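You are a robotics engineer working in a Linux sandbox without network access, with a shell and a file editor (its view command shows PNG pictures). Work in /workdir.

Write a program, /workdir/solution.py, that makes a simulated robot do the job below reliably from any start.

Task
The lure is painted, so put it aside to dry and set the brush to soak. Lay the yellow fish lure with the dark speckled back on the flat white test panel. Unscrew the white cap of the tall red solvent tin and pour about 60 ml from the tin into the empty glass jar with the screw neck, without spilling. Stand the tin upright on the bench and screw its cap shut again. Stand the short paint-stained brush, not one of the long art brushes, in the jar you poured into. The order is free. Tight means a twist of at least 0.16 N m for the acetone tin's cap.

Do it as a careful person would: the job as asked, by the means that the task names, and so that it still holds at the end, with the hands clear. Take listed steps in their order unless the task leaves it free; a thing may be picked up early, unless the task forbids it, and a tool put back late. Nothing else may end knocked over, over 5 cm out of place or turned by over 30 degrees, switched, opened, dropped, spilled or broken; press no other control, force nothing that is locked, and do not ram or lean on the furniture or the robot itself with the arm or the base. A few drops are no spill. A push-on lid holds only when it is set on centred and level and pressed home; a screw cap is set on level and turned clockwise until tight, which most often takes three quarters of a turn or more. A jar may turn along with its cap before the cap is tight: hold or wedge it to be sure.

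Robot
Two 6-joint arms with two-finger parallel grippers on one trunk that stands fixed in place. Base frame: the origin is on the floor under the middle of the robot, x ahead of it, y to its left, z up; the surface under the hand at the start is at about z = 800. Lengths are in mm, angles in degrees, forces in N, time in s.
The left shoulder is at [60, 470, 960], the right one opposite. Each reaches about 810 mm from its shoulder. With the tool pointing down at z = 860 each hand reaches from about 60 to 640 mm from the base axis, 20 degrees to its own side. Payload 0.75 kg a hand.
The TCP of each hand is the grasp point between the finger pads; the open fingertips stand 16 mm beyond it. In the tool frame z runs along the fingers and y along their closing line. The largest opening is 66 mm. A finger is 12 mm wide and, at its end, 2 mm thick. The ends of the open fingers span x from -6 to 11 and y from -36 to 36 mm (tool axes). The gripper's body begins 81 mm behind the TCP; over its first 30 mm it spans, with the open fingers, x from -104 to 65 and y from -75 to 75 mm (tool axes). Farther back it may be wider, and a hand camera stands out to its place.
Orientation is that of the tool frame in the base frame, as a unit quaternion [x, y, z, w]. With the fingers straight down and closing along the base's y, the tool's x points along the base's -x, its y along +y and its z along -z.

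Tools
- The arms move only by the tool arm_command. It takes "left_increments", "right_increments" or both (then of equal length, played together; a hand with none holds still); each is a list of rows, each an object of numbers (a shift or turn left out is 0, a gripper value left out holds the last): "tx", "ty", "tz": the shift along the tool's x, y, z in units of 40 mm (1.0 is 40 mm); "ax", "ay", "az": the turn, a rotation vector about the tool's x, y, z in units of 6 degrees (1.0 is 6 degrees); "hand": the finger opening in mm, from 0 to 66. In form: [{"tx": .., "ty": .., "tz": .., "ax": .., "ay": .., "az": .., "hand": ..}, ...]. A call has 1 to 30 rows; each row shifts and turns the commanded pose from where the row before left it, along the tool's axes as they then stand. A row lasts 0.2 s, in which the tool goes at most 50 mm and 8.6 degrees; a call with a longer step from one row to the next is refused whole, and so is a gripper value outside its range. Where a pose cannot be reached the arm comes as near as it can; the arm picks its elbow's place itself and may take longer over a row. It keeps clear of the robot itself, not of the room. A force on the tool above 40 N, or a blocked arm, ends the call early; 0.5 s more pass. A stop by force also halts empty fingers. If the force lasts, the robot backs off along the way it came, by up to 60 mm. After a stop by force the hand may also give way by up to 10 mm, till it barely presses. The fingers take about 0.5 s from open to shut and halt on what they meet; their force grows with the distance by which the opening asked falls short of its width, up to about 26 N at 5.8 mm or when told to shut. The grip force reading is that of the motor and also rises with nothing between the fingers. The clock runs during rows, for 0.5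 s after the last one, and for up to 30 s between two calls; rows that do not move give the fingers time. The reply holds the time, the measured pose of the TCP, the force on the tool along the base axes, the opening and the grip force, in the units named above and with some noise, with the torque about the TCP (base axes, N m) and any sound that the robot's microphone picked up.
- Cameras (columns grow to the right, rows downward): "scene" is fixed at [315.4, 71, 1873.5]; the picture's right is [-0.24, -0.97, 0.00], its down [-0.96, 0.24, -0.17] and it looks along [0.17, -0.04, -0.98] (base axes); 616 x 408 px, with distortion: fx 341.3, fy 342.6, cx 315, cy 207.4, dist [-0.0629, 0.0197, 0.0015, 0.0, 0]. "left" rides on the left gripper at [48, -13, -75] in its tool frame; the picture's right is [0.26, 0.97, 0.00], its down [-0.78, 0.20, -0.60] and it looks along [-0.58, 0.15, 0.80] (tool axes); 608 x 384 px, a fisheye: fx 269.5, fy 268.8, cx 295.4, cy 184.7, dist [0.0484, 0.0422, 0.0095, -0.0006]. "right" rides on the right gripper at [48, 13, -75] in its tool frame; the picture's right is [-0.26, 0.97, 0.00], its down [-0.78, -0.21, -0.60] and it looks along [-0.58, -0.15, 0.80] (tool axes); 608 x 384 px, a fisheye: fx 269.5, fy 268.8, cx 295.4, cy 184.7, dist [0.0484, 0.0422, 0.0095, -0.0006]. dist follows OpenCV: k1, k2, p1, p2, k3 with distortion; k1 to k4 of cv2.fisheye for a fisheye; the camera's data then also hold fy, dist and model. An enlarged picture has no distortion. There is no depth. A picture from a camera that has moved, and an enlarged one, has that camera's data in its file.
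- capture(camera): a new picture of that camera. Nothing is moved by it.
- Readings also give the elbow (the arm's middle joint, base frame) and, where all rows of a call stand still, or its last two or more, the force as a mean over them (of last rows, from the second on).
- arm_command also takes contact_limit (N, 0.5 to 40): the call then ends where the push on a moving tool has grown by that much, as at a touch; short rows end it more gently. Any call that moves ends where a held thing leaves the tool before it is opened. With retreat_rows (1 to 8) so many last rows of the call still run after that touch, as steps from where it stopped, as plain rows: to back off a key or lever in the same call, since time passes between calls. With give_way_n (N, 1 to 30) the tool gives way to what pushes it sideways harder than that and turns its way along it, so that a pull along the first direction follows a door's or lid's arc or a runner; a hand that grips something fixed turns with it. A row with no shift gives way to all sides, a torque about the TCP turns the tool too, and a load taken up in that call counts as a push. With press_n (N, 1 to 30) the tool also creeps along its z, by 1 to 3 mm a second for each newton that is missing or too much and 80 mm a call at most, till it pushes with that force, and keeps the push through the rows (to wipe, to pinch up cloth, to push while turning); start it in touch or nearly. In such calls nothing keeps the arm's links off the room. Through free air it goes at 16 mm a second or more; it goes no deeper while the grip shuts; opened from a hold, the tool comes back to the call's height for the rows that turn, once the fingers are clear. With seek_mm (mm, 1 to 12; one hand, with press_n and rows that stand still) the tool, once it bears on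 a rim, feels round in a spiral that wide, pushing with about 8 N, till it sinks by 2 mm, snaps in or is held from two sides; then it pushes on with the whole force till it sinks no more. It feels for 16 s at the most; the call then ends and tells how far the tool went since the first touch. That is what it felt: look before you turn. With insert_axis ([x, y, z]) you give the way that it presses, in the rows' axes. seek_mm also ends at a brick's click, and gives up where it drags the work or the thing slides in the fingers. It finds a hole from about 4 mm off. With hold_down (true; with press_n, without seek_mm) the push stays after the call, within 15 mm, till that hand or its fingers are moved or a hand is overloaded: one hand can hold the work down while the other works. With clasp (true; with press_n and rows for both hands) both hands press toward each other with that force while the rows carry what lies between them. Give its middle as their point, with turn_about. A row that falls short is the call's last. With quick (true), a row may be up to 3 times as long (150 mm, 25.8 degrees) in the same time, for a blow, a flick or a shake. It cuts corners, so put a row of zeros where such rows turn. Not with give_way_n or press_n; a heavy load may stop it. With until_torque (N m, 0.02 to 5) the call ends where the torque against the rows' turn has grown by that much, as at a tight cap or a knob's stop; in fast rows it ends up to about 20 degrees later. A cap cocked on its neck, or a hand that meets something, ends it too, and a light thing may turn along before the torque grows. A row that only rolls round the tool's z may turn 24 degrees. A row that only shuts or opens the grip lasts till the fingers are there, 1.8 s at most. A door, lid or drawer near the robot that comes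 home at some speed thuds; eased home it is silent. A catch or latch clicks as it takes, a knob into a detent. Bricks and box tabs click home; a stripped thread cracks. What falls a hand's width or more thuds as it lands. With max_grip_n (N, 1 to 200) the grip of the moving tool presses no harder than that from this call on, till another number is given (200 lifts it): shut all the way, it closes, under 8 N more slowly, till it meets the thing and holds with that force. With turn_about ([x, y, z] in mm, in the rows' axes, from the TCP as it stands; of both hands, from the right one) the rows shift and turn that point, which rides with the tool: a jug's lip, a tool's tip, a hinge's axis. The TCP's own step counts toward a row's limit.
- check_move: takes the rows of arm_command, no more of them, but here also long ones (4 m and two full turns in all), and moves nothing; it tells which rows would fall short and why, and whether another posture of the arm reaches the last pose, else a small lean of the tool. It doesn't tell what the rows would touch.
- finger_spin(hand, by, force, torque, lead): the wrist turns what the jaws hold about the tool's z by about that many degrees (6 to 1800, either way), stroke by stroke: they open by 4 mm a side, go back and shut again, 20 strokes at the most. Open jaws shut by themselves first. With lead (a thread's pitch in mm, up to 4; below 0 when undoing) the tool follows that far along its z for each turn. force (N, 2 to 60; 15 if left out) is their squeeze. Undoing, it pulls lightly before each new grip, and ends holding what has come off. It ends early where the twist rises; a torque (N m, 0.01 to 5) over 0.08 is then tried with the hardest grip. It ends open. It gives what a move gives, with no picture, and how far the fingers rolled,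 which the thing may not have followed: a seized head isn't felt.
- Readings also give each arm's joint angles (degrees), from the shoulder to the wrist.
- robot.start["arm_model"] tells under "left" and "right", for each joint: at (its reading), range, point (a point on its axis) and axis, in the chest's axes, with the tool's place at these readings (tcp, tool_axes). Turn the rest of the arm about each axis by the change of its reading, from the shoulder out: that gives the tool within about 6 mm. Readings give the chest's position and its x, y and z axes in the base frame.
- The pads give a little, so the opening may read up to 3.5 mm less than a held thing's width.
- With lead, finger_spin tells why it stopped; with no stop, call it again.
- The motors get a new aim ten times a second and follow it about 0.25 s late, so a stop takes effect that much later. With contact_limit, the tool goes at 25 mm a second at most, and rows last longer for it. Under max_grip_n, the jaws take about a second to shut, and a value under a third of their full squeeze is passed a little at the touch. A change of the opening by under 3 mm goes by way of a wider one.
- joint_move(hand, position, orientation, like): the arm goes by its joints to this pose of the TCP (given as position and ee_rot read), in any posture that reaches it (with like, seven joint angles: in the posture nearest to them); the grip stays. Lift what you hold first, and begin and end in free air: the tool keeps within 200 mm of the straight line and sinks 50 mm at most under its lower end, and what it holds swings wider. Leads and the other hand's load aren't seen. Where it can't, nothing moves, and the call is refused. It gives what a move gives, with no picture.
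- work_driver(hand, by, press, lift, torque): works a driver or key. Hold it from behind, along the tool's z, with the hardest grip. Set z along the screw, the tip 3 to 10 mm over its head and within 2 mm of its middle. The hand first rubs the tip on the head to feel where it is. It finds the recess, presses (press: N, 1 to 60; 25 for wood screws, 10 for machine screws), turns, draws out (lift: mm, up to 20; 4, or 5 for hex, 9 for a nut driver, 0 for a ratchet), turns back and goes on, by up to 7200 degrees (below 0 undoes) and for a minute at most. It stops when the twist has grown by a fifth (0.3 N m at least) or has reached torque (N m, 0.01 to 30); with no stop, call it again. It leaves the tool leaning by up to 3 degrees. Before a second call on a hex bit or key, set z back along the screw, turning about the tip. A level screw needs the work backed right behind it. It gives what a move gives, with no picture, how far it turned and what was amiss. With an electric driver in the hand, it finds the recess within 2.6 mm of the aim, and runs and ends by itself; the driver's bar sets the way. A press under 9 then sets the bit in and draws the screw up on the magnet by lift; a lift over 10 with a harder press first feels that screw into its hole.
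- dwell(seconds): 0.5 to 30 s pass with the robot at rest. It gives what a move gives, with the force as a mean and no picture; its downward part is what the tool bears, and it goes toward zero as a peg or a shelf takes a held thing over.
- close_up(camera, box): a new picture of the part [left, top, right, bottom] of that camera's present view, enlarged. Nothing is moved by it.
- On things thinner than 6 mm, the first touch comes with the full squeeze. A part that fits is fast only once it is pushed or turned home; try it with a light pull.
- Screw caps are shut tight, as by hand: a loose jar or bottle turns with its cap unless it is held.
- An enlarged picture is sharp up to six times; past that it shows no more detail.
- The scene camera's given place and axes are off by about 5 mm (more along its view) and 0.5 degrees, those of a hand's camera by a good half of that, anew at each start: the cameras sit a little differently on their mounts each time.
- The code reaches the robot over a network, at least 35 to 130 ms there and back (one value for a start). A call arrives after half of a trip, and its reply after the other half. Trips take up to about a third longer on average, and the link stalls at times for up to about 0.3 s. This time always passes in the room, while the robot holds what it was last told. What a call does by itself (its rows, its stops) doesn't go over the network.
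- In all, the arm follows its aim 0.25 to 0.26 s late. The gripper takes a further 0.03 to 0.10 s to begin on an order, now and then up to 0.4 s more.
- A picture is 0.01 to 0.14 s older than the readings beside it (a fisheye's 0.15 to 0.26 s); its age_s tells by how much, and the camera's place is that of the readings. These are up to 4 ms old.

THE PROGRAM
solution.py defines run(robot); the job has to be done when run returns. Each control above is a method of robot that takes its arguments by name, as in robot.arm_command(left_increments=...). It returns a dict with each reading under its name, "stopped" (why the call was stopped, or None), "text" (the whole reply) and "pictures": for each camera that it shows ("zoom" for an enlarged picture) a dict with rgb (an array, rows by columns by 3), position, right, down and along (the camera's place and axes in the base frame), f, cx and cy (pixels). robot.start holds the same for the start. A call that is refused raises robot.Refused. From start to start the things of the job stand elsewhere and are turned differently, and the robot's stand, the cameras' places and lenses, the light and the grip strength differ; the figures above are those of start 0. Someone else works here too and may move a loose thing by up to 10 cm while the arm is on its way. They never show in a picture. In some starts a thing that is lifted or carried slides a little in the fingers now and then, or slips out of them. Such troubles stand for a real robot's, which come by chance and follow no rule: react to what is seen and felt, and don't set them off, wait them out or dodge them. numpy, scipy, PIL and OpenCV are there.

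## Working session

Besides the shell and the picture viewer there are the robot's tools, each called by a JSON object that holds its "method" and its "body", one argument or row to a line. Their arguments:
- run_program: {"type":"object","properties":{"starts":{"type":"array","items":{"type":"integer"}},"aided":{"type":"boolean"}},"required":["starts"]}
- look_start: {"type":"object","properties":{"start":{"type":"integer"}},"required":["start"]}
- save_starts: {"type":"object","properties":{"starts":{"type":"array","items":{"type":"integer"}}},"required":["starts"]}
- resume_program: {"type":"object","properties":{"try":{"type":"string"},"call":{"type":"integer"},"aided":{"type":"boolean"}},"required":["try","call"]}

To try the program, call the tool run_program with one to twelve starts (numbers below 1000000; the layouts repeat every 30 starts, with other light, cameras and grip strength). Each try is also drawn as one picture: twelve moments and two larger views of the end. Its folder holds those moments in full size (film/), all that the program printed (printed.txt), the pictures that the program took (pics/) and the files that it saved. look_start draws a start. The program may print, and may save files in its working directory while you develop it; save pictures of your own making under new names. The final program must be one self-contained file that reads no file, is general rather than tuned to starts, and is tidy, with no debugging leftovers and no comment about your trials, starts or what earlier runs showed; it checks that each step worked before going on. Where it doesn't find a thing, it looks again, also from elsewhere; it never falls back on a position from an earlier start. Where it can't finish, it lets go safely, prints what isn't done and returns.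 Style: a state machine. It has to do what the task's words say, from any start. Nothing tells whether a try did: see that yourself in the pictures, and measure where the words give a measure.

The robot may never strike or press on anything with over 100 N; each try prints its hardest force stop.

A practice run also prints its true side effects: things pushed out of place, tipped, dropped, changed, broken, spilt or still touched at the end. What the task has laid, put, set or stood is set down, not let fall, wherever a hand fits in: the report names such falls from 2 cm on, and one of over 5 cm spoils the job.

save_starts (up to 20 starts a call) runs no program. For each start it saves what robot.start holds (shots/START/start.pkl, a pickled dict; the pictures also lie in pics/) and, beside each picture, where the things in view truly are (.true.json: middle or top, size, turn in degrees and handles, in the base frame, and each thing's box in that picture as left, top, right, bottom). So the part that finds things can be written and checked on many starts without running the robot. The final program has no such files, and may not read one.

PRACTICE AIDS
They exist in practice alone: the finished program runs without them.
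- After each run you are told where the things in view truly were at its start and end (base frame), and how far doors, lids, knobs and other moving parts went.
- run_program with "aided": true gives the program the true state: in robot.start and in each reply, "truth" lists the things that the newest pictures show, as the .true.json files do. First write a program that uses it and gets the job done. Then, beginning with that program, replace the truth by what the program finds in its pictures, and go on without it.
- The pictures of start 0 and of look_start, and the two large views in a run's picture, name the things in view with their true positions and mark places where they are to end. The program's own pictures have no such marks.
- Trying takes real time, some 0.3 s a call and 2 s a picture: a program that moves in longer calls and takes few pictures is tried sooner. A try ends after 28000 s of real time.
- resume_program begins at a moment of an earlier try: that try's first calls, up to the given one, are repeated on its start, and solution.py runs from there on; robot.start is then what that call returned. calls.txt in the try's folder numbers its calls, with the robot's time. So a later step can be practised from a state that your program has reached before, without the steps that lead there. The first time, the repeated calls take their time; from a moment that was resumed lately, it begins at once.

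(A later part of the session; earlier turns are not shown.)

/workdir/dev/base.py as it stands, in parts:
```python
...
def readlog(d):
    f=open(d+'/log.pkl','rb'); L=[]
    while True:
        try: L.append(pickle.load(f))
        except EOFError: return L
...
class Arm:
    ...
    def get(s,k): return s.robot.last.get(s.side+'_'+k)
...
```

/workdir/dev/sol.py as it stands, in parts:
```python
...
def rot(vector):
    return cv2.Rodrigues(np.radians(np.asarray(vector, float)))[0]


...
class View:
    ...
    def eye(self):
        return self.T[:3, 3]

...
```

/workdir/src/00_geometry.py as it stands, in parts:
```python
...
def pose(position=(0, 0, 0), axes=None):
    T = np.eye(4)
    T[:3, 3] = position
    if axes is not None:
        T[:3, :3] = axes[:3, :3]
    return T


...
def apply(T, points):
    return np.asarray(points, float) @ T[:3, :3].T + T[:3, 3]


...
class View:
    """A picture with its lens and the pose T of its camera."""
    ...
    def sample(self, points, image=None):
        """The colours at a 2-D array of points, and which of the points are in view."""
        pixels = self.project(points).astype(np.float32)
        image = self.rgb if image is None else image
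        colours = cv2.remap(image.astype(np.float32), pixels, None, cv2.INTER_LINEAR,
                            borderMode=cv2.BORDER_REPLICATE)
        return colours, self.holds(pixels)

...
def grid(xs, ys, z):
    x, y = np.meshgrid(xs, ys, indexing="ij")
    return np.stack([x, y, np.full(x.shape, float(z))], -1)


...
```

{"method": "run_program", "body": {
  "starts": [30,31,32,33,34,35,36,37,38,39,40,41],
  "aided": true
}}

```text
start 30: the program crashed; ended at 10 s after 14 calls; force stops 0; side effects: none; picture: runs/013_start30/film.png
truly, at the start (base frame, mm): yellow zander lure middle [366.0, 124.0, 810.0], turned -96.0 degrees; white test panel middle [488.0, 220.0, 802.0], turned -50.0 degrees; acetone tin middle [358.0, -108.0, 886.0], turned 114.0 degrees; waste paint jar middle [496.0, -290.0, 850.0], turned 15.0 degrees; painting bench top top [695.0, 250.0, 800.0], turned -90.0 degrees; stained paint brush middle [335.0, -224.0, 803.0], turned 61.0 degrees; acetone tin's cap middle [358.0, -108.0, 965.0], turned 114.0 degrees; china pot of red paint middle [540.0, -90.0, 815.0], turned -90.0 degrees; plastic mixing cup middle [535.0, 15.0, 821.0], turned -90.0 degrees; plastic mixing cup middle [580.0, 70.0, 821.0], turned -90.0 degrees; plastic mixing cup middle [600.0, -10.0, 821.0], turned -90.0 degrees
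truly, at the end (base frame, mm): yellow zander lure middle [366.0, 124.0, 810.0], turned -96.0 degrees; white test panel middle [488.0, 220.0, 802.0], turned -50.0 degrees; acetone tin middle [358.0, -108.0, 886.0], turned 114.0 degrees; waste paint jar middle [496.0, -290.0, 850.0], turned 15.0 degrees; painting bench top top [695.0, 250.0, 800.0], turned -90.0 degrees; stained paint brush middle [335.0, -224.0, 803.0], turned 61.0 degrees; plastic mixing cup middle [580.0, 70.0, 821.0], turned -90.0 degrees; rinsing tub's lid middle [623.0, 451.0, 887.0], turned -90.0 degrees; plastic mixing cup middle [535.0, 15.0, 821.0], turned -90.0 degrees; rinsing tub middle [623.0, 451.0, 843.0], turned -90.0 degrees; acetone tin's cap middle [358.0, -108.0, 965.0], turned 114.0 degrees; plastic mixing cup middle [600.0, -10.0, 821.0], turned -90.0 degrees; china pot of red paint middle [540.0, -90.0, 815.0], turned -90.0 degrees
Traceback (most recent call last):
  File "solution.py", line 6, in run
    s=X(robot); s.calib(); s.wait(); s.eyes.look('scene'); s.wait()
                ~~~~~~~^^
  File "/workdir/dev/exp.py", line 32, in calib
    print(A.side,v.marks,'%.1fs'%(time.process_time()-t0),s.rig.x[:6],s.rig.x[i:i+6],s.rig.x[i+6:i+12].round(2).tolist(),s.rig.x[i+12:i+18],'lag',A.q-A.goal)
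    ~~~~~^^^^^^^^^^^^^^^^^^^^^^^^^^^^^^^^^^^^^^^^^^^^^^^^^^^^^^^^^^^^^^^^^^^^^^^^^^^^^^^^^^^^^^^^^^^^^^^^^^^^^^^^^^^^^^^^^^^^^^^^^^^^^^^^^^^^^^^^^^^^^^^^^^^^
  File "/workdir/dev/exp.py", line 48, in say
    with open('out.txt','a') as f: print(*a,file=f)
                                   ~~~~~^^^^^^^^^^^
TypeError: say() got an unexpected keyword argument 'file'

start 31: the program crashed; ended at 10 s after 14 calls; force stops 0; side effects: none; picture: runs/013_start31/film.png
truly, at the start (base frame, mm): yellow zander lure middle [372.0, 298.0, 810.0], turned 167.0 degrees; white test panel middle [609.0, 158.0, 802.0], turned -79.0 degrees; acetone tin middle [375.0, 40.0, 886.0], turned -15.0 degrees; waste paint jar middle [377.0, -128.0, 850.0], turned -20.0 degrees; painting bench top top [695.0, 200.0, 800.0], turned -90.0 degrees; stained paint brush middle [329.0, -343.0, 803.0], turned -179.0 degrees; acetone tin's cap middle [375.0, 40.0, 965.0], turned -15.0 degrees; plastic mixing cup middle [535.0, -35.0, 821.0], turned -90.0 degrees; china pot of red paint middle [540.0, -140.0, 815.0], turned -90.0 degrees; plastic mixing cup middle [600.0, -60.0, 821.0], turned -90.0 degrees; plastic mixing cup middle [580.0, 20.0, 821.0], turned -90.0 degrees
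truly, at the end (base frame, mm): yellow zander lure middle [372.0, 298.0, 810.0], turned 167.0 degrees; white test panel middle [609.0, 158.0, 802.0], turned -79.0 degrees; acetone tin middle [375.0, 40.0, 886.0], turned -15.0 degrees; waste paint jar middle [377.0, -128.0, 850.0], turned -20.0 degrees; painting bench top top [695.0, 200.0, 800.0], turned -90.0 degrees; stained paint brush middle [329.0, -343.0, 803.0], turned -179.0 degrees; acetone tin's cap middle [375.0, 40.0, 965.0], turned -15.0 degrees; rinsing tub's lid middle [623.0, 401.0, 887.0], turned -90.0 degrees; rinsing tub middle [623.0, 401.0, 843.0], turned -90.0 degrees; plastic mixing cup middle [580.0, 20.0, 821.0], turned -90.0 degrees; plastic mixing cup middle [535.0, -35.0, 821.0], turned -90.0 degrees; plastic mixing cup middle [600.0, -60.0, 821.0], turned -90.0 degrees; sponge middle [550.0, -490.0, 816.0]
Traceback (most recent call last):
  File "solution.py", line 6, in run
    s=X(robot); s.calib(); s.wait(); s.eyes.look('scene'); s.wait()
                ~~~~~~~^^
  File "/workdir/dev/exp.py", line 32, in calib
    print(A.side,v.marks,'%.1fs'%(time.process_time()-t0),s.rig.x[:6],s.rig.x[i:i+6],s.rig.x[i+6:i+12].round(2).tolist(),s.rig.x[i+12:i+18],'lag',A.q-A.goal)
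    ~~~~~^^^^^^^^^^^^^^^^^^^^^^^^^^^^^^^^^^^^^^^^^^^^^^^^^^^^^^^^^^^^^^^^^^^^^^^^^^^^^^^^^^^^^^^^^^^^^^^^^^^^^^^^^^^^^^^^^^^^^^^^^^^^^^^^^^^^^^^^^^^^^^^^^^^^
  File "/workdir/dev/exp.py", line 48, in say
    with open('out.txt','a') as f: print(*a,file=f)
                                   ~~~~~^^^^^^^^^^^
TypeError: say() got an unexpected keyword argument 'file'

start 32: the program crashed; ended at 11 s after 14 calls; force stops 0; side effects: none; picture: runs/013_start32/film.png
truly, at the start (base frame, mm): yellow zander lure middle [398.0, 439.0, 810.0], turned -19.0 degrees; white test panel middle [621.0, 334.0, 802.0], turned 127.0 degrees; acetone tin middle [465.0, 16.0, 886.0], turned 100.0 degrees; waste paint jar middle [414.0, -221.0, 850.0], turned -123.0 degrees; painting bench top top [695.0, 350.0, 800.0], turned -90.0 degrees; stained paint brush middle [307.0, -81.0, 803.0], turned -18.0 degrees; acetone tin's cap middle [465.0, 16.0, 965.0], turned 100.0 degrees; plastic mixing cup middle [535.0, 115.0, 821.0], turned -90.0 degrees; plastic mixing cup middle [580.0, 170.0, 821.0], turned -90.0 degrees; china pot of red paint middle [540.0, 10.0, 815.0], turned -90.0 degrees; plastic mixing cup middle [600.0, 90.0, 821.0], turned -90.0 degrees
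truly, at the end (base frame, mm): yellow zander lure middle [398.0, 439.0, 810.0], turned -19.0 degrees; white test panel middle [621.0, 334.0, 802.0], turned 127.0 degrees; acetone tin middle [465.0, 16.0, 886.0], turned 100.0 degrees; waste paint jar middle [414.0, -221.0, 850.0], turned -123.0 degrees; painting bench top top [695.0, 350.0, 800.0], turned -90.0 degrees; stained paint brush middle [307.0, -81.0, 803.0], turned -18.0 degrees; acetone tin's cap middle [465.0, 16.0, 965.0], turned 100.0 degrees; plastic mixing cup middle [535.0, 115.0, 821.0], turned -90.0 degrees; plastic mixing cup middle [580.0, 170.0, 821.0], turned -90.0 degrees; plastic mixing cup middle [600.0, 90.0, 821.0], turned -90.0 degrees; china pot of red paint middle [540.0, 10.0, 815.0], turned -90.0 degrees; rinsing tub's lid middle [623.0, 551.0, 887.0], turned -90.0 degrees; rinsing tub middle [623.0, 551.0, 843.0], turned -90.0 degrees; clean stirring stick middle [625.0, -30.0, 801.0], turned -94.0 degrees; clean stirring stick middle [641.0, -32.0, 801.0], turned -91.0 degrees; clean stirring stick middle [657.0, -34.0, 801.0], turned -88.0 degrees
Traceback (most recent call last):
  File "solution.py", line 6, in run
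    s=X(robot); s.calib(); s.wait(); s.eyes.look('scene'); s.wait()
                ~~~~~~~^^
  File "/workdir/dev/exp.py", line 32, in calib
    print(A.side,v.marks,'%.1fs'%(time.process_time()-t0),s.rig.x[:6],s.rig.x[i:i+6],s.rig.x[i+6:i+12].round(2).tolist(),s.rig.x[i+12:i+18],'lag',A.q-A.goal)
    ~~~~~^^^^^^^^^^^^^^^^^^^^^^^^^^^^^^^^^^^^^^^^^^^^^^^^^^^^^^^^^^^^^^^^^^^^^^^^^^^^^^^^^^^^^^^^^^^^^^^^^^^^^^^^^^^^^^^^^^^^^^^^^^^^^^^^^^^^^^^^^^^^^^^^^^^^
  File "/workdir/dev/exp.py", line 48, in say
    with open('out.txt','a') as f: print(*a,file=f)
                                   ~~~~~^^^^^^^^^^^
TypeError: say() got an unexpected keyword argument 'file'

start 33: the program crashed; ended at 10 s after 14 calls; force stops 0; side effects: none; picture: runs/013_start33/film.png
truly, at the start (base frame, mm): yellow zander lure middle [411.0, 269.0, 810.0], turned 12.0 degrees; white test panel middle [595.0, 168.0, 802.0], turned -91.0 degrees; acetone tin middle [291.0, 18.0, 886.0], turned 179.0 degrees; waste paint jar middle [335.0, -92.0, 850.0], turned -98.0 degrees; painting bench top top [695.0, 250.0, 800.0], turned -90.0 degrees; stained paint brush middle [328.0, -247.0, 803.0], turned 149.0 degrees; acetone tin's cap middle [291.0, 18.0, 965.0], turned 179.0 degrees; china pot of red paint middle [540.0, -90.0, 815.0], turned -90.0 degrees; plastic mixing cup middle [535.0, 15.0, 821.0], turned -90.0 degrees; plastic mixing cup middle [580.0, 70.0, 821.0], turned -90.0 degrees; plastic mixing cup middle [600.0, -10.0, 821.0], turned -90.0 degrees
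truly, at the end (base frame, mm): yellow zander lure middle [411.0, 269.0, 810.0], turned 12.0 degrees; white test panel middle [595.0, 168.0, 802.0], turned -91.0 degrees; acetone tin middle [291.0, 18.0, 886.0], turned 179.0 degrees; waste paint jar middle [335.0, -92.0, 850.0], turned -98.0 degrees; painting bench top top [695.0, 250.0, 800.0], turned -90.0 degrees; stained paint brush middle [328.0, -247.0, 803.0], turned 149.0 degrees; acetone tin's cap middle [291.0, 18.0, 965.0], turned 179.0 degrees; plastic mixing cup middle [580.0, 70.0, 821.0], turned -90.0 degrees; rinsing tub's lid middle [623.0, 451.0, 887.0], turned -90.0 degrees; plastic mixing cup middle [535.0, 15.0, 821.0], turned -90.0 degrees; rinsing tub middle [623.0, 451.0, 843.0], turned -90.0 degrees; plastic mixing cup middle [600.0, -10.0, 821.0], turned -90.0 degrees; china pot of red paint middle [540.0, -90.0, 815.0], turned -90.0 degrees
Traceback (most recent call last):
  File "solution.py", line 6, in run
    s=X(robot); s.calib(); s.wait(); s.eyes.look('scene'); s.wait()
                ~~~~~~~^^
  File "/workdir/dev/exp.py", line 32, in calib
    print(A.side,v.marks,'%.1fs'%(time.process_time()-t0),s.rig.x[:6],s.rig.x[i:i+6],s.rig.x[i+6:i+12].round(2).tolist(),s.rig.x[i+12:i+18],'lag',A.q-A.goal)
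    ~~~~~^^^^^^^^^^^^^^^^^^^^^^^^^^^^^^^^^^^^^^^^^^^^^^^^^^^^^^^^^^^^^^^^^^^^^^^^^^^^^^^^^^^^^^^^^^^^^^^^^^^^^^^^^^^^^^^^^^^^^^^^^^^^^^^^^^^^^^^^^^^^^^^^^^^^
  File "/workdir/dev/exp.py", line 48, in say
    with open('out.txt','a') as f: print(*a,file=f)
                                   ~~~~~^^^^^^^^^^^
TypeError: say() got an unexpected keyword argument 'file'

start 34: the program crashed; ended at 11 s after 14 calls; force stops 0; side effects: none; picture: runs/013_start34/film.png
truly, at the start (base frame, mm): yellow zander lure middle [267.0, 132.0, 810.0], turned -78.0 degrees; white test panel middle [475.0, 116.0, 802.0], turned 80.0 degrees; acetone tin middle [410.0, -51.0, 886.0], turned -138.0 degrees; waste paint jar middle [452.0, -228.0, 850.0], turned 131.0 degrees; painting bench top top [695.0, 250.0, 800.0], turned -90.0 degrees; stained paint brush middle [314.0, -206.0, 803.0], turned 156.0 degrees; acetone tin's cap middle [410.0, -51.0, 965.0], turned -138.0 degrees; plastic mixing cup middle [535.0, 15.0, 821.0], turned -90.0 degrees; plastic mixing cup middle [580.0, 70.0, 821.0], turned -90.0 degrees; china pot of red paint middle [540.0, -90.0, 815.0], turned -90.0 degrees; plastic mixing cup middle [600.0, -10.0, 821.0], turned -90.0 degrees
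truly, at the end (base frame, mm): yellow zander lure middle [267.0, 132.0, 810.0], turned -78.0 degrees; white test panel middle [475.0, 116.0, 802.0], turned 80.0 degrees; acetone tin middle [410.0, -51.0, 886.0], turned -138.0 degrees; waste paint jar middle [452.0, -228.0, 850.0], turned 131.0 degrees; painting bench top top [695.0, 250.0, 800.0], turned -90.0 degrees; stained paint brush middle [314.0, -206.0, 803.0], turned 156.0 degrees; acetone tin's cap middle [410.0, -51.0, 965.0], turned -138.0 degrees; rinsing tub's lid middle [623.0, 451.0, 887.0], turned -90.0 degrees; plastic mixing cup middle [580.0, 70.0, 821.0], turned -90.0 degrees; plastic mixing cup middle [535.0, 15.0, 821.0], turned -90.0 degrees; rinsing tub middle [623.0, 451.0, 843.0], turned -90.0 degrees; plastic mixing cup middle [600.0, -10.0, 821.0], turned -90.0 degrees; china pot of red paint middle [540.0, -90.0, 815.0], turned -90.0 degrees; sponge middle [550.0, -440.0, 816.0]
Traceback (most recent call last):
  File "solution.py", line 6, in run
    s=X(robot); s.calib(); s.wait(); s.eyes.look('scene'); s.wait()
                ~~~~~~~^^
  File "/workdir/dev/exp.py", line 32, in calib
    print(A.side,v.marks,'%.1fs'%(time.process_time()-t0),s.rig.x[:6],s.rig.x[i:i+6],s.rig.x[i+6:i+12].round(2).tolist(),s.rig.x[i+12:i+18],'lag',A.q-A.goal)
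    ~~~~~^^^^^^^^^^^^^^^^^^^^^^^^^^^^^^^^^^^^^^^^^^^^^^^^^^^^^^^^^^^^^^^^^^^^^^^^^^^^^^^^^^^^^^^^^^^^^^^^^^^^^^^^^^^^^^^^^^^^^^^^^^^^^^^^^^^^^^^^^^^^^^^^^^^^
  File "/workdir/dev/exp.py", line 48, in say
    with open('out.txt','a') as f: print(*a,file=f)
                                   ~~~~~^^^^^^^^^^^
TypeError: say() got an unexpected keyword argument 'file'

start 35: the program crashed; ended at 10 s after 14 calls; force stops 0; side effects: none; picture: runs/013_start35/film.png
truly, at the start (base frame, mm): yellow zander lure middle [362.0, 143.0, 810.0], turned -151.0 degrees; white test panel middle [624.0, 169.0, 803.0], turned -17.0 degrees; acetone tin middle [428.0, -72.0, 886.0], turned 71.0 degrees; waste paint jar middle [501.0, -291.0, 850.0], turned -34.0 degrees; painting bench top top [695.0, 250.0, 800.0], turned -90.0 degrees; stained paint brush middle [267.0, -311.0, 803.0], turned 58.0 degrees; acetone tin's cap middle [428.0, -72.0, 965.0], turned 71.0 degrees; china pot of red paint middle [540.0, -90.0, 815.0], turned -90.0 degrees; plastic mixing cup middle [535.0, 15.0, 821.0], turned -90.0 degrees; plastic mixing cup middle [580.0, 70.0, 821.0], turned -90.0 degrees; plastic mixing cup middle [600.0, -10.0, 821.0], turned -90.0 degrees; clean stirring stick middle [625.0, -130.0, 801.0], turned -94.0 degrees
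truly, at the end (base frame, mm): yellow zander lure middle [362.0, 143.0, 810.0], turned -151.0 degrees; white test panel middle [624.0, 169.0, 803.0], turned -17.0 degrees; acetone tin middle [428.0, -72.0, 886.0], turned 71.0 degrees; waste paint jar middle [501.0, -291.0, 850.0], turned -34.0 degrees; painting bench top top [695.0, 250.0, 800.0], turned -90.0 degrees; stained paint brush middle [267.0, -311.0, 803.0], turned 58.0 degrees; acetone tin's cap middle [428.0, -72.0, 965.0], turned 71.0 degrees; plastic mixing cup middle [580.0, 70.0, 821.0], turned -90.0 degrees; rinsing tub's lid middle [623.0, 451.0, 887.0], turned -90.0 degrees; plastic mixing cup middle [535.0, 15.0, 821.0], turned -90.0 degrees; rinsing tub middle [623.0, 451.0, 843.0], turned -90.0 degrees; plastic mixing cup middle [600.0, -10.0, 821.0], turned -90.0 degrees; china pot of red paint middle [540.0, -90.0, 815.0], turned -90.0 degrees; sponge middle [550.0, -440.0, 816.0]
Traceback (most recent call last):
  File "solution.py", line 6, in run
    s=X(robot); s.calib(); s.wait(); s.eyes.look('scene'); s.wait()
                ~~~~~~~^^
  File "/workdir/dev/exp.py", line 32, in calib
    print(A.side,v.marks,'%.1fs'%(time.process_time()-t0),s.rig.x[:6],s.rig.x[i:i+6],s.rig.x[i+6:i+12].round(2).tolist(),s.rig.x[i+12:i+18],'lag',A.q-A.goal)
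    ~~~~~^^^^^^^^^^^^^^^^^^^^^^^^^^^^^^^^^^^^^^^^^^^^^^^^^^^^^^^^^^^^^^^^^^^^^^^^^^^^^^^^^^^^^^^^^^^^^^^^^^^^^^^^^^^^^^^^^^^^^^^^^^^^^^^^^^^^^^^^^^^^^^^^^^^^
  File "/workdir/dev/exp.py", line 48, in say
    with open('out.txt','a') as f: print(*a,file=f)
                                   ~~~~~^^^^^^^^^^^
TypeError: say() got an unexpected keyword argument 'file'

start 36: the program crashed; ended at 9 s after 14 calls; force stops 0; side effects: none; picture: runs/013_start36/film.png
truly, at the start (base frame, mm): yellow zander lure middle [398.0, 284.0, 810.0], turned 156.0 degrees; white test panel middle [589.0, 364.0, 802.0], turned -176.0 degrees; acetone tin middle [405.0, 168.0, 886.0], turned -100.0 degrees; waste paint jar middle [477.0, -215.0, 850.0], turned 111.0 degrees; painting bench top top [745.0, 350.0, 800.0], turned -90.0 degrees; stained paint brush middle [353.0, -228.0, 803.0], turned 61.0 degrees; acetone tin's cap middle [405.0, 168.0, 965.0], turned -100.0 degrees; plastic mixing cup middle [585.0, 115.0, 821.0], turned -90.0 degrees; plastic mixing cup middle [630.0, 170.0, 821.0], turned -90.0 degrees; china pot of red paint middle [590.0, 10.0, 815.0], turned -90.0 degrees; plastic mixing cup middle [650.0, 90.0, 821.0], turned -90.0 degrees
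truly, at the end (base frame, mm): yellow zander lure middle [398.0, 284.0, 810.0], turned 156.0 degrees; white test panel middle [589.0, 364.0, 802.0], turned -176.0 degrees; acetone tin middle [405.0, 168.0, 886.0], turned -100.0 degrees; waste paint jar middle [477.0, -215.0, 850.0], turned 111.0 degrees; painting bench top top [745.0, 350.0, 800.0], turned -90.0 degrees; stained paint brush middle [353.0, -228.0, 803.0], turned 61.0 degrees; acetone tin's cap middle [405.0, 168.0, 965.0], turned -100.0 degrees; plastic mixing cup middle [585.0, 115.0, 821.0], turned -90.0 degrees; plastic mixing cup middle [630.0, 170.0, 821.0], turned -90.0 degrees; plastic mixing cup middle [650.0, 90.0, 821.0], turned -90.0 degrees; china pot of red paint middle [590.0, 10.0, 815.0], turned -90.0 degrees; rinsing tub's lid middle [673.0, 551.0, 887.0], turned -90.0 degrees
Traceback (most recent call last):
  File "solution.py", line 6, in run
    s=X(robot); s.calib(); s.wait(); s.eyes.look('scene'); s.wait()
                ~~~~~~~^^
  File "/workdir/dev/exp.py", line 32, in calib
    print(A.side,v.marks,'%.1fs'%(time.process_time()-t0),s.rig.x[:6],s.rig.x[i:i+6],s.rig.x[i+6:i+12].round(2).tolist(),s.rig.x[i+12:i+18],'lag',A.q-A.goal)
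    ~~~~~^^^^^^^^^^^^^^^^^^^^^^^^^^^^^^^^^^^^^^^^^^^^^^^^^^^^^^^^^^^^^^^^^^^^^^^^^^^^^^^^^^^^^^^^^^^^^^^^^^^^^^^^^^^^^^^^^^^^^^^^^^^^^^^^^^^^^^^^^^^^^^^^^^^^
  File "/workdir/dev/exp.py", line 48, in say
    with open('out.txt','a') as f: print(*a,file=f)
                                   ~~~~~^^^^^^^^^^^
TypeError: say() got an unexpected keyword argument 'file'

start 37: the program crashed; ended at 10 s after 14 calls; force stops 0; side effects: none; picture: runs/013_start37/film.png
truly, at the start (base frame, mm): yellow zander lure middle [409.0, 189.0, 810.0], turned -73.0 degrees; white test panel middle [537.0, 233.0, 802.0], turned -107.0 degrees; acetone tin middle [276.0, -5.0, 886.0], turned 13.0 degrees; waste paint jar middle [467.0, -222.0, 850.0], turned -2.0 degrees; painting bench top top [695.0, 250.0, 800.0], turned -90.0 degrees; stained paint brush middle [295.0, -134.0, 803.0], turned -67.0 degrees; acetone tin's cap middle [276.0, -5.0, 965.0], turned 13.0 degrees; china pot of red paint middle [540.0, -90.0, 815.0], turned -90.0 degrees; plastic mixing cup middle [535.0, 15.0, 821.0], turned -90.0 degrees
truly, at the end (base frame, mm): yellow zander lure middle [409.0, 189.0, 810.0], turned -73.0 degrees; white test panel middle [537.0, 233.0, 802.0], turned -107.0 degrees; acetone tin middle [276.0, -5.0, 886.0], turned 13.0 degrees; waste paint jar middle [467.0, -222.0, 850.0], turned -2.0 degrees; painting bench top top [695.0, 250.0, 800.0], turned -90.0 degrees; stained paint brush middle [295.0, -134.0, 803.0], turned -67.0 degrees; acetone tin's cap middle [276.0, -5.0, 965.0], turned 13.0 degrees; plastic mixing cup middle [580.0, 70.0, 821.0], turned -90.0 degrees; rinsing tub's lid middle [623.0, 451.0, 887.0], turned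 -90.0 degrees; plastic mixing cup middle [535.0, 15.0, 821.0], turned -90.0 degrees; rinsing tub middle [623.0, 451.0, 843.0], turned -90.0 degrees; plastic mixing cup middle [600.0, -10.0, 821.0], turned -90.0 degrees; china pot of red paint middle [540.0, -90.0, 815.0], turned -90.0 degrees; sponge middle [550.0, -440.0, 816.0]
Traceback (most recent call last):
  File "solution.py", line 6, in run
    s=X(robot); s.calib(); s.wait(); s.eyes.look('scene'); s.wait()
                ~~~~~~~^^
  File "/workdir/dev/exp.py", line 32, in calib
    print(A.side,v.marks,'%.1fs'%(time.process_time()-t0),s.rig.x[:6],s.rig.x[i:i+6],s.rig.x[i+6:i+12].round(2).tolist(),s.rig.x[i+12:i+18],'lag',A.q-A.goal)
    ~~~~~^^^^^^^^^^^^^^^^^^^^^^^^^^^^^^^^^^^^^^^^^^^^^^^^^^^^^^^^^^^^^^^^^^^^^^^^^^^^^^^^^^^^^^^^^^^^^^^^^^^^^^^^^^^^^^^^^^^^^^^^^^^^^^^^^^^^^^^^^^^^^^^^^^^^
  File "/workdir/dev/exp.py", line 48, in say
    with open('out.txt','a') as f: print(*a,file=f)
                                   ~~~~~^^^^^^^^^^^
TypeError: say() got an unexpected keyword argument 'file'

start 38: the program crashed; ended at 11 s after 14 calls; force stops 0; side effects: none; picture: runs/013_start38/film.png
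truly, at the start (base frame, mm): yellow zander lure middle [305.0, 204.0, 810.0], turned -111.0 degrees; white test panel middle [671.0, 209.0, 803.0], turned 7.0 degrees; acetone tin middle [339.0, 7.0, 886.0], turned 122.0 degrees; waste paint jar middle [447.0, -130.0, 850.0], turned 37.0 degrees; painting bench top top [695.0, 250.0, 800.0], turned -90.0 degrees; stained paint brush middle [315.0, -353.0, 803.0], turned -53.0 degrees; acetone tin's cap middle [339.0, 7.0, 965.0], turned 122.0 degrees; china pot of red paint middle [540.0, -90.0, 815.0], turned -90.0 degrees; plastic mixing cup middle [535.0, 15.0, 821.0], turned -90.0 degrees; plastic mixing cup middle [580.0, 70.0, 821.0], turned -90.0 degrees; plastic mixing cup middle [600.0, -10.0, 821.0], turned -90.0 degrees
truly, at the end (base frame, mm): yellow zander lure middle [305.0, 204.0, 810.0], turned -111.0 degrees; white test panel middle [671.0, 209.0, 803.0], turned 7.0 degrees; acetone tin middle [339.0, 7.0, 886.0], turned 122.0 degrees; waste paint jar middle [447.0, -130.0, 850.0], turned 37.0 degrees; painting bench top top [695.0, 250.0, 800.0], turned -90.0 degrees; stained paint brush middle [315.0, -353.0, 803.0], turned -53.0 degrees; acetone tin's cap middle [339.0, 7.0, 965.0], turned 122.0 degrees; plastic mixing cup middle [580.0, 70.0, 821.0], turned -90.0 degrees; rinsing tub's lid middle [623.0, 451.0, 887.0], turned -90.0 degrees; plastic mixing cup middle [535.0, 15.0, 821.0], turned -90.0 degrees; rinsing tub middle [623.0, 451.0, 843.0], turned -90.0 degrees; plastic mixing cup middle [600.0, -10.0, 821.0], turned -90.0 degrees; china pot of red paint middle [540.0, -90.0, 815.0], turned -90.0 degrees
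Traceback (most recent call last):
  File "solution.py", line 6, in run
    s=X(robot); s.calib(); s.wait(); s.eyes.look('scene'); s.wait()
                ~~~~~~~^^
  File "/workdir/dev/exp.py", line 32, in calib
    print(A.side,v.marks,'%.1fs'%(time.process_time()-t0),s.rig.x[:6],s.rig.x[i:i+6],s.rig.x[i+6:i+12].round(2).tolist(),s.rig.x[i+12:i+18],'lag',A.q-A.goal)
    ~~~~~^^^^^^^^^^^^^^^^^^^^^^^^^^^^^^^^^^^^^^^^^^^^^^^^^^^^^^^^^^^^^^^^^^^^^^^^^^^^^^^^^^^^^^^^^^^^^^^^^^^^^^^^^^^^^^^^^^^^^^^^^^^^^^^^^^^^^^^^^^^^^^^^^^^^
  File "/workdir/dev/exp.py", line 48, in say
    with open('out.txt','a') as f: print(*a,file=f)
                                   ~~~~~^^^^^^^^^^^
TypeError: say() got an unexpected keyword argument 'file'

start 39: the program crashed; ended at 10 s after 14 calls; force stops 0; side effects: none; picture: runs/013_start39/film.png
truly, at the start (base frame, mm): yellow zander lure middle [358.0, 147.0, 810.0], turned 117.0 degrees; white test panel middle [569.0, 165.0, 802.0], turned -69.0 degrees; acetone tin middle [307.0, -47.0, 886.0], turned 58.0 degrees; waste paint jar middle [466.0, -273.0, 850.0], turned -65.0 degrees; painting bench top top [695.0, 250.0, 800.0], turned -90.0 degrees; stained paint brush middle [354.0, -154.0, 803.0], turned -98.0 degrees; acetone tin's cap middle [307.0, -47.0, 965.0], turned 58.0 degrees; china pot of red paint middle [540.0, -90.0, 815.0], turned -90.0 degrees; plastic mixing cup middle [535.0, 15.0, 821.0], turned -90.0 degrees; plastic mixing cup middle [580.0, 70.0, 821.0], turned -90.0 degrees; plastic mixing cup middle [600.0, -10.0, 821.0], turned -90.0 degrees; clean stirring stick middle [625.0, -130.0, 801.0], turned -94.0 degrees; clean stirring stick middle [641.0, -132.0, 801.0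], turned -91.0 degrees
truly, at the end (base frame, mm): yellow zander lure middle [358.0, 147.0, 810.0], turned 117.0 degrees; white test panel middle [569.0, 165.0, 802.0], turned -69.0 degrees; acetone tin middle [307.0, -47.0, 886.0], turned 58.0 degrees; waste paint jar middle [466.0, -273.0, 850.0], turned -65.0 degrees; painting bench top top [695.0, 250.0, 800.0], turned -90.0 degrees; stained paint brush middle [354.0, -154.0, 803.0], turned -98.0 degrees; acetone tin's cap middle [307.0, -47.0, 965.0], turned 58.0 degrees; rinsing tub's lid middle [623.0, 451.0, 887.0], turned -90.0 degrees; plastic mixing cup middle [580.0, 70.0, 821.0], turned -90.0 degrees; plastic mixing cup middle [535.0, 15.0, 821.0], turned -90.0 degrees; rinsing tub middle [623.0, 451.0, 843.0], turned -90.0 degrees; plastic mixing cup middle [600.0, -10.0, 821.0], turned -90.0 degrees; china pot of red paint middle [540.0, -90.0, 815.0], turned -90.0 degrees
Traceback (most recent call last):
  File "solution.py", line 6, in run
    s=X(robot); s.calib(); s.wait(); s.eyes.look('scene'); s.wait()
                ~~~~~~~^^
  File "/workdir/dev/exp.py", line 32, in calib
    print(A.side,v.marks,'%.1fs'%(time.process_time()-t0),s.rig.x[:6],s.rig.x[i:i+6],s.rig.x[i+6:i+12].round(2).tolist(),s.rig.x[i+12:i+18],'lag',A.q-A.goal)
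    ~~~~~^^^^^^^^^^^^^^^^^^^^^^^^^^^^^^^^^^^^^^^^^^^^^^^^^^^^^^^^^^^^^^^^^^^^^^^^^^^^^^^^^^^^^^^^^^^^^^^^^^^^^^^^^^^^^^^^^^^^^^^^^^^^^^^^^^^^^^^^^^^^^^^^^^^^
  File "/workdir/dev/exp.py", line 48, in say
    with open('out.txt','a') as f: print(*a,file=f)
                                   ~~~~~^^^^^^^^^^^
TypeError: say() got an unexpected keyword argument 'file'

start 40: the program crashed; ended at 10 s after 14 calls; force stops 0; side effects: none; picture: runs/013_start40/film.png
truly, at the start (base frame, mm): yellow zander lure middle [337.0, 280.0, 810.0], turned -148.0 degrees; white test panel middle [493.0, 232.0, 802.0], turned -160.0 degrees; acetone tin middle [385.0, -91.0, 886.0], turned 180.0 degrees; waste paint jar middle [423.0, -295.0, 850.0], turned -107.0 degrees; painting bench top top [695.0, 250.0, 800.0], turned -90.0 degrees; stained paint brush middle [306.0, -102.0, 803.0], turned -86.0 degrees; acetone tin's cap middle [385.0, -91.0, 965.0], turned 180.0 degrees; plastic mixing cup middle [535.0, 15.0, 821.0], turned -90.0 degrees; china pot of red paint middle [540.0, -90.0, 815.0], turned -90.0 degrees; plastic mixing cup middle [580.0, 70.0, 821.0], turned -90.0 degrees
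truly, at the end (base frame, mm): yellow zander lure middle [337.0, 280.0, 810.0], turned -148.0 degrees; white test panel middle [493.0, 232.0, 802.0], turned -160.0 degrees; acetone tin middle [385.0, -91.0, 886.0], turned 180.0 degrees; waste paint jar middle [423.0, -295.0, 850.0], turned -107.0 degrees; painting bench top top [695.0, 250.0, 800.0], turned -90.0 degrees; stained paint brush middle [306.0, -102.0, 803.0], turned -86.0 degrees; plastic mixing cup middle [580.0, 70.0, 821.0], turned -90.0 degrees; rinsing tub's lid middle [623.0, 451.0, 887.0], turned -90.0 degrees; acetone tin's cap middle [385.0, -91.0, 965.0], turned 180.0 degrees; plastic mixing cup middle [535.0, 15.0, 821.0], turned -90.0 degrees; rinsing tub middle [623.0, 451.0, 843.0], turned -90.0 degrees; plastic mixing cup middle [600.0, -10.0, 821.0], turned -90.0 degrees; china pot of red paint middle [540.0, -90.0, 815.0], turned -90.0 degrees
Traceback (most recent call last):
  File "solution.py", line 6, in run
    s=X(robot); s.calib(); s.wait(); s.eyes.look('scene'); s.wait()
                ~~~~~~~^^
  File "/workdir/dev/exp.py", line 32, in calib
    print(A.side,v.marks,'%.1fs'%(time.process_time()-t0),s.rig.x[:6],s.rig.x[i:i+6],s.rig.x[i+6:i+12].round(2).tolist(),s.rig.x[i+12:i+18],'lag',A.q-A.goal)
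    ~~~~~^^^^^^^^^^^^^^^^^^^^^^^^^^^^^^^^^^^^^^^^^^^^^^^^^^^^^^^^^^^^^^^^^^^^^^^^^^^^^^^^^^^^^^^^^^^^^^^^^^^^^^^^^^^^^^^^^^^^^^^^^^^^^^^^^^^^^^^^^^^^^^^^^^^^
  File "/workdir/dev/exp.py", line 48, in say
    with open('out.txt','a') as f: print(*a,file=f)
                                   ~~~~~^^^^^^^^^^^
TypeError: say() got an unexpected keyword argument 'file'

start 41: the program crashed; ended at 10 s after 14 calls; force stops 0; side effects: none; picture: runs/013_start41/film.png
truly, at the start (base frame, mm): yellow zander lure middle [376.0, 302.0, 810.0], turned -177.0 degrees; white test panel middle [535.0, 327.0, 802.0], turned -97.0 degrees; acetone tin middle [494.0, 89.0, 886.0], turned 78.0 degrees; waste paint jar middle [482.0, -180.0, 850.0], turned 17.0 degrees; painting bench top top [745.0, 300.0, 800.0], turned -90.0 degrees; stained paint brush middle [378.0, -242.0, 803.0], turned -87.0 degrees; acetone tin's cap middle [494.0, 89.0, 965.0], turned 78.0 degrees; china pot of red paint middle [590.0, -40.0, 815.0], turned -90.0 degrees; plastic mixing cup middle [585.0, 65.0, 821.0], turned -90.0 degrees
truly, at the end (base frame, mm): yellow zander lure middle [376.0, 302.0, 810.0], turned -177.0 degrees; white test panel middle [535.0, 327.0, 802.0], turned -97.0 degrees; acetone tin middle [494.0, 89.0, 886.0], turned 78.0 degrees; waste paint jar middle [482.0, -180.0, 850.0], turned 17.0 degrees; painting bench top top [745.0, 300.0, 800.0], turned -90.0 degrees; stained paint brush middle [378.0, -242.0, 803.0], turned -87.0 degrees; acetone tin's cap middle [494.0, 89.0, 965.0], turned 78.0 degrees; plastic mixing cup middle [585.0, 65.0, 821.0], turned -90.0 degrees; plastic mixing cup middle [630.0, 120.0, 821.0], turned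 -90.0 degrees; plastic mixing cup middle [650.0, 40.0, 821.0], turned -90.0 degrees; rinsing tub's lid middle [673.0, 501.0, 887.0], turned -90.0 degrees; china pot of red paint middle [590.0, -40.0, 815.0], turned -90.0 degrees; rinsing tub middle [673.0, 501.0, 843.0], turned -90.0 degrees
Traceback (most recent call last):
  File "solution.py", line 6, in run
    s=X(robot); s.calib(); s.wait(); s.eyes.look('scene'); s.wait()
                ~~~~~~~^^
  File "/workdir/dev/exp.py", line 32, in calib
    print(A.side,v.marks,'%.1fs'%(time.process_time()-t0),s.rig.x[:6],s.rig.x[i:i+6],s.rig.x[i+6:i+12].round(2).tolist(),s.rig.x[i+12:i+18],'lag',A.q-A.goal)
    ~~~~~^^^^^^^^^^^^^^^^^^^^^^^^^^^^^^^^^^^^^^^^^^^^^^^^^^^^^^^^^^^^^^^^^^^^^^^^^^^^^^^^^^^^^^^^^^^^^^^^^^^^^^^^^^^^^^^^^^^^^^^^^^^^^^^^^^^^^^^^^^^^^^^^^^^^
  File "/workdir/dev/exp.py", line 48, in say
    with open('out.txt','a') as f: print(*a,file=f)
                                   ~~~~~^^^^^^^^^^^
TypeError: say() got an unexpected keyword argument 'file'
```

```bash
cd /workdir; df -h . | tail -1; du -sh runs/013*|head -2; for d in runs/013*; do echo $d $(cut -d' ' -f2 $d/out.txt); done
```

```text
/dev/vda        252G  2.3G   79G   3% /
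18M	runs/013_start30
19M	runs/013_start31
runs/013_start30
runs/013_start31
runs/013_start32
runs/013_start33
runs/013_start34
runs/013_start35
runs/013_start36
runs/013_start37
runs/013_start38
runs/013_start39
runs/013_start40
runs/013_start41
```

```bash
cd /workdir; cat > dev/data.py <<'E'
from exp import *
import glob
NAMES={'lure':'yellow zander lure','panel':'white test panel','tin':'acetone tin','cap':"acetone tin's cap",'jar':'waste paint jar','brush':'stained paint brush'}
def survey(d):
    L=readlog(d); views=[]; T={}; ALL=[]
    for n,k,r,_ in L[:12]:
        if n in('capture','close_up') and k['camera']=='scene': views.append(View(list(r['pictures'].values())[0]))
        for t in r.get('truth',[]):
            T[t['name']]=t
            if t not in ALL: ALL.append(t)
    return views,{k:T[v] for k,v in NAMES.items()},ALL
def mosaic(views,P):
    out=np.zeros(P.shape,np.float32)
    for v in views:
        c,s=v.sample(P); out[s]=c[s]
    return out
def tpose(t): return pose(t['centre'],rot([0,0,t['yaw']]))
def show(rows,f='m'):
    cv2.imwrite('/workdir/view/%s.png'%f,np.vstack([np.hstack(r) for r in rows]).clip(0,255).astype(np.uint8)[...,::-1])
E
cat > dev/t1.py <<'E'
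from data import *
rows=[]
for d in sorted(glob.glob('/workdir/runs/013*')):
    V,T,_=survey(d); row=[]
    print(d[-7:],V[0].eye,V[0].f[0],len(V),(V[1].f[0]/(V[0].eye[2]-800)).round(2))
    for n,w,dz in (('lure',100,0),('panel',62,2),('cap',45,10),('jar',55,50),('brush',70,0)):
        P=apply(tpose(T[n]),grid(np.arange(-w,w,.75),np.arange(48,-48,-.75),dz).transpose(1,0,2))
        row.append(mosaic(V,P)*1.25)
    rows.append(row)
show([rows[i]+rows[i+1] for i in range(0,12,2)])
E
cd dev; python3 t1.py
```

```text
start30 [ 524.7   28.3 1873. ] 335.8 9 1.16
start31 [ 547.1 -124.7 1871.3] 461.4 9 1.36
start32 [ 792.4  103.8 1863.1] 447.1 9 1.74
start33 [ 499.9   95.  2224.1] 464.7 9 1.36
start34 [ 580.7  145.1 1861.6] 348.9 9 1.29
start35 [ 870.4  -14.1 2147.3] 526.1 9 1.72
start36 [ 642.5   87.1 1870.6] 338.6 9 1.37
start37 [ 572.4    8.4 1863. ] 356.9 9 1.55
start38 [ 421.7 -128.2 1910.7] 304.2 9 1.21
start39 [ 678.6  233.2 2186.2] 509.4 9 1.3
start40 [ 573.8  117.8 1856.6] 311.0 9 1.28
start41 [ 589.8  -50.6 1863. ] 458.3 9 1.08
```

View /workdir/view/m.png

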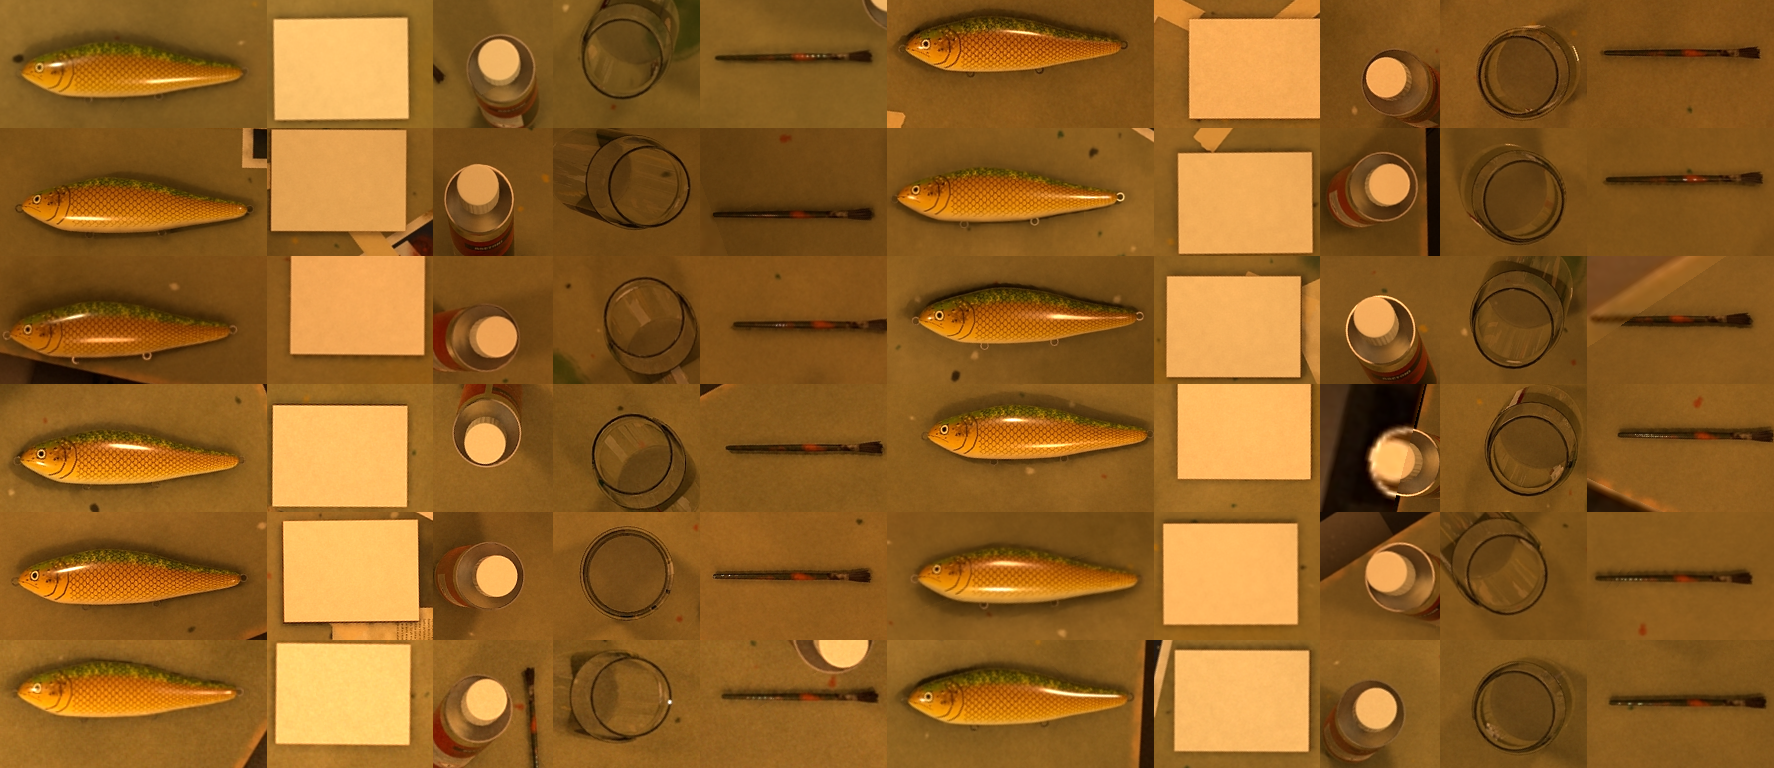

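```bash
cd /workdir && cat > dev/t1.py <<'E'
from data import *
rows=[]
for d in ('/workdir/runs/013_start38','/workdir/runs/013_start35'):
    V,T,_=survey(d); row=[]
    for n,w,dz in (('lure',100,0),('brush',70,0)):
        P=apply(tpose(T[n]),grid(np.arange(-w,w,.2),np.arange(35,-35,-.2),dz).transpose(1,0,2))
        im=mosaic(V,P)*1.3
        im[25::50,::4]=255; im[::4,::50]=255
        row.append(im)
    rows.append(row)
show(rows)
V,T,A=survey('/workdir/runs/013_start34')
show([[mosaic(V,grid(np.arange(900,150,-1.),np.arange(640,-640,-1.),800))*1.2]],'n')
E
cd dev; python3 t1.py
```

```text
(no output)
```

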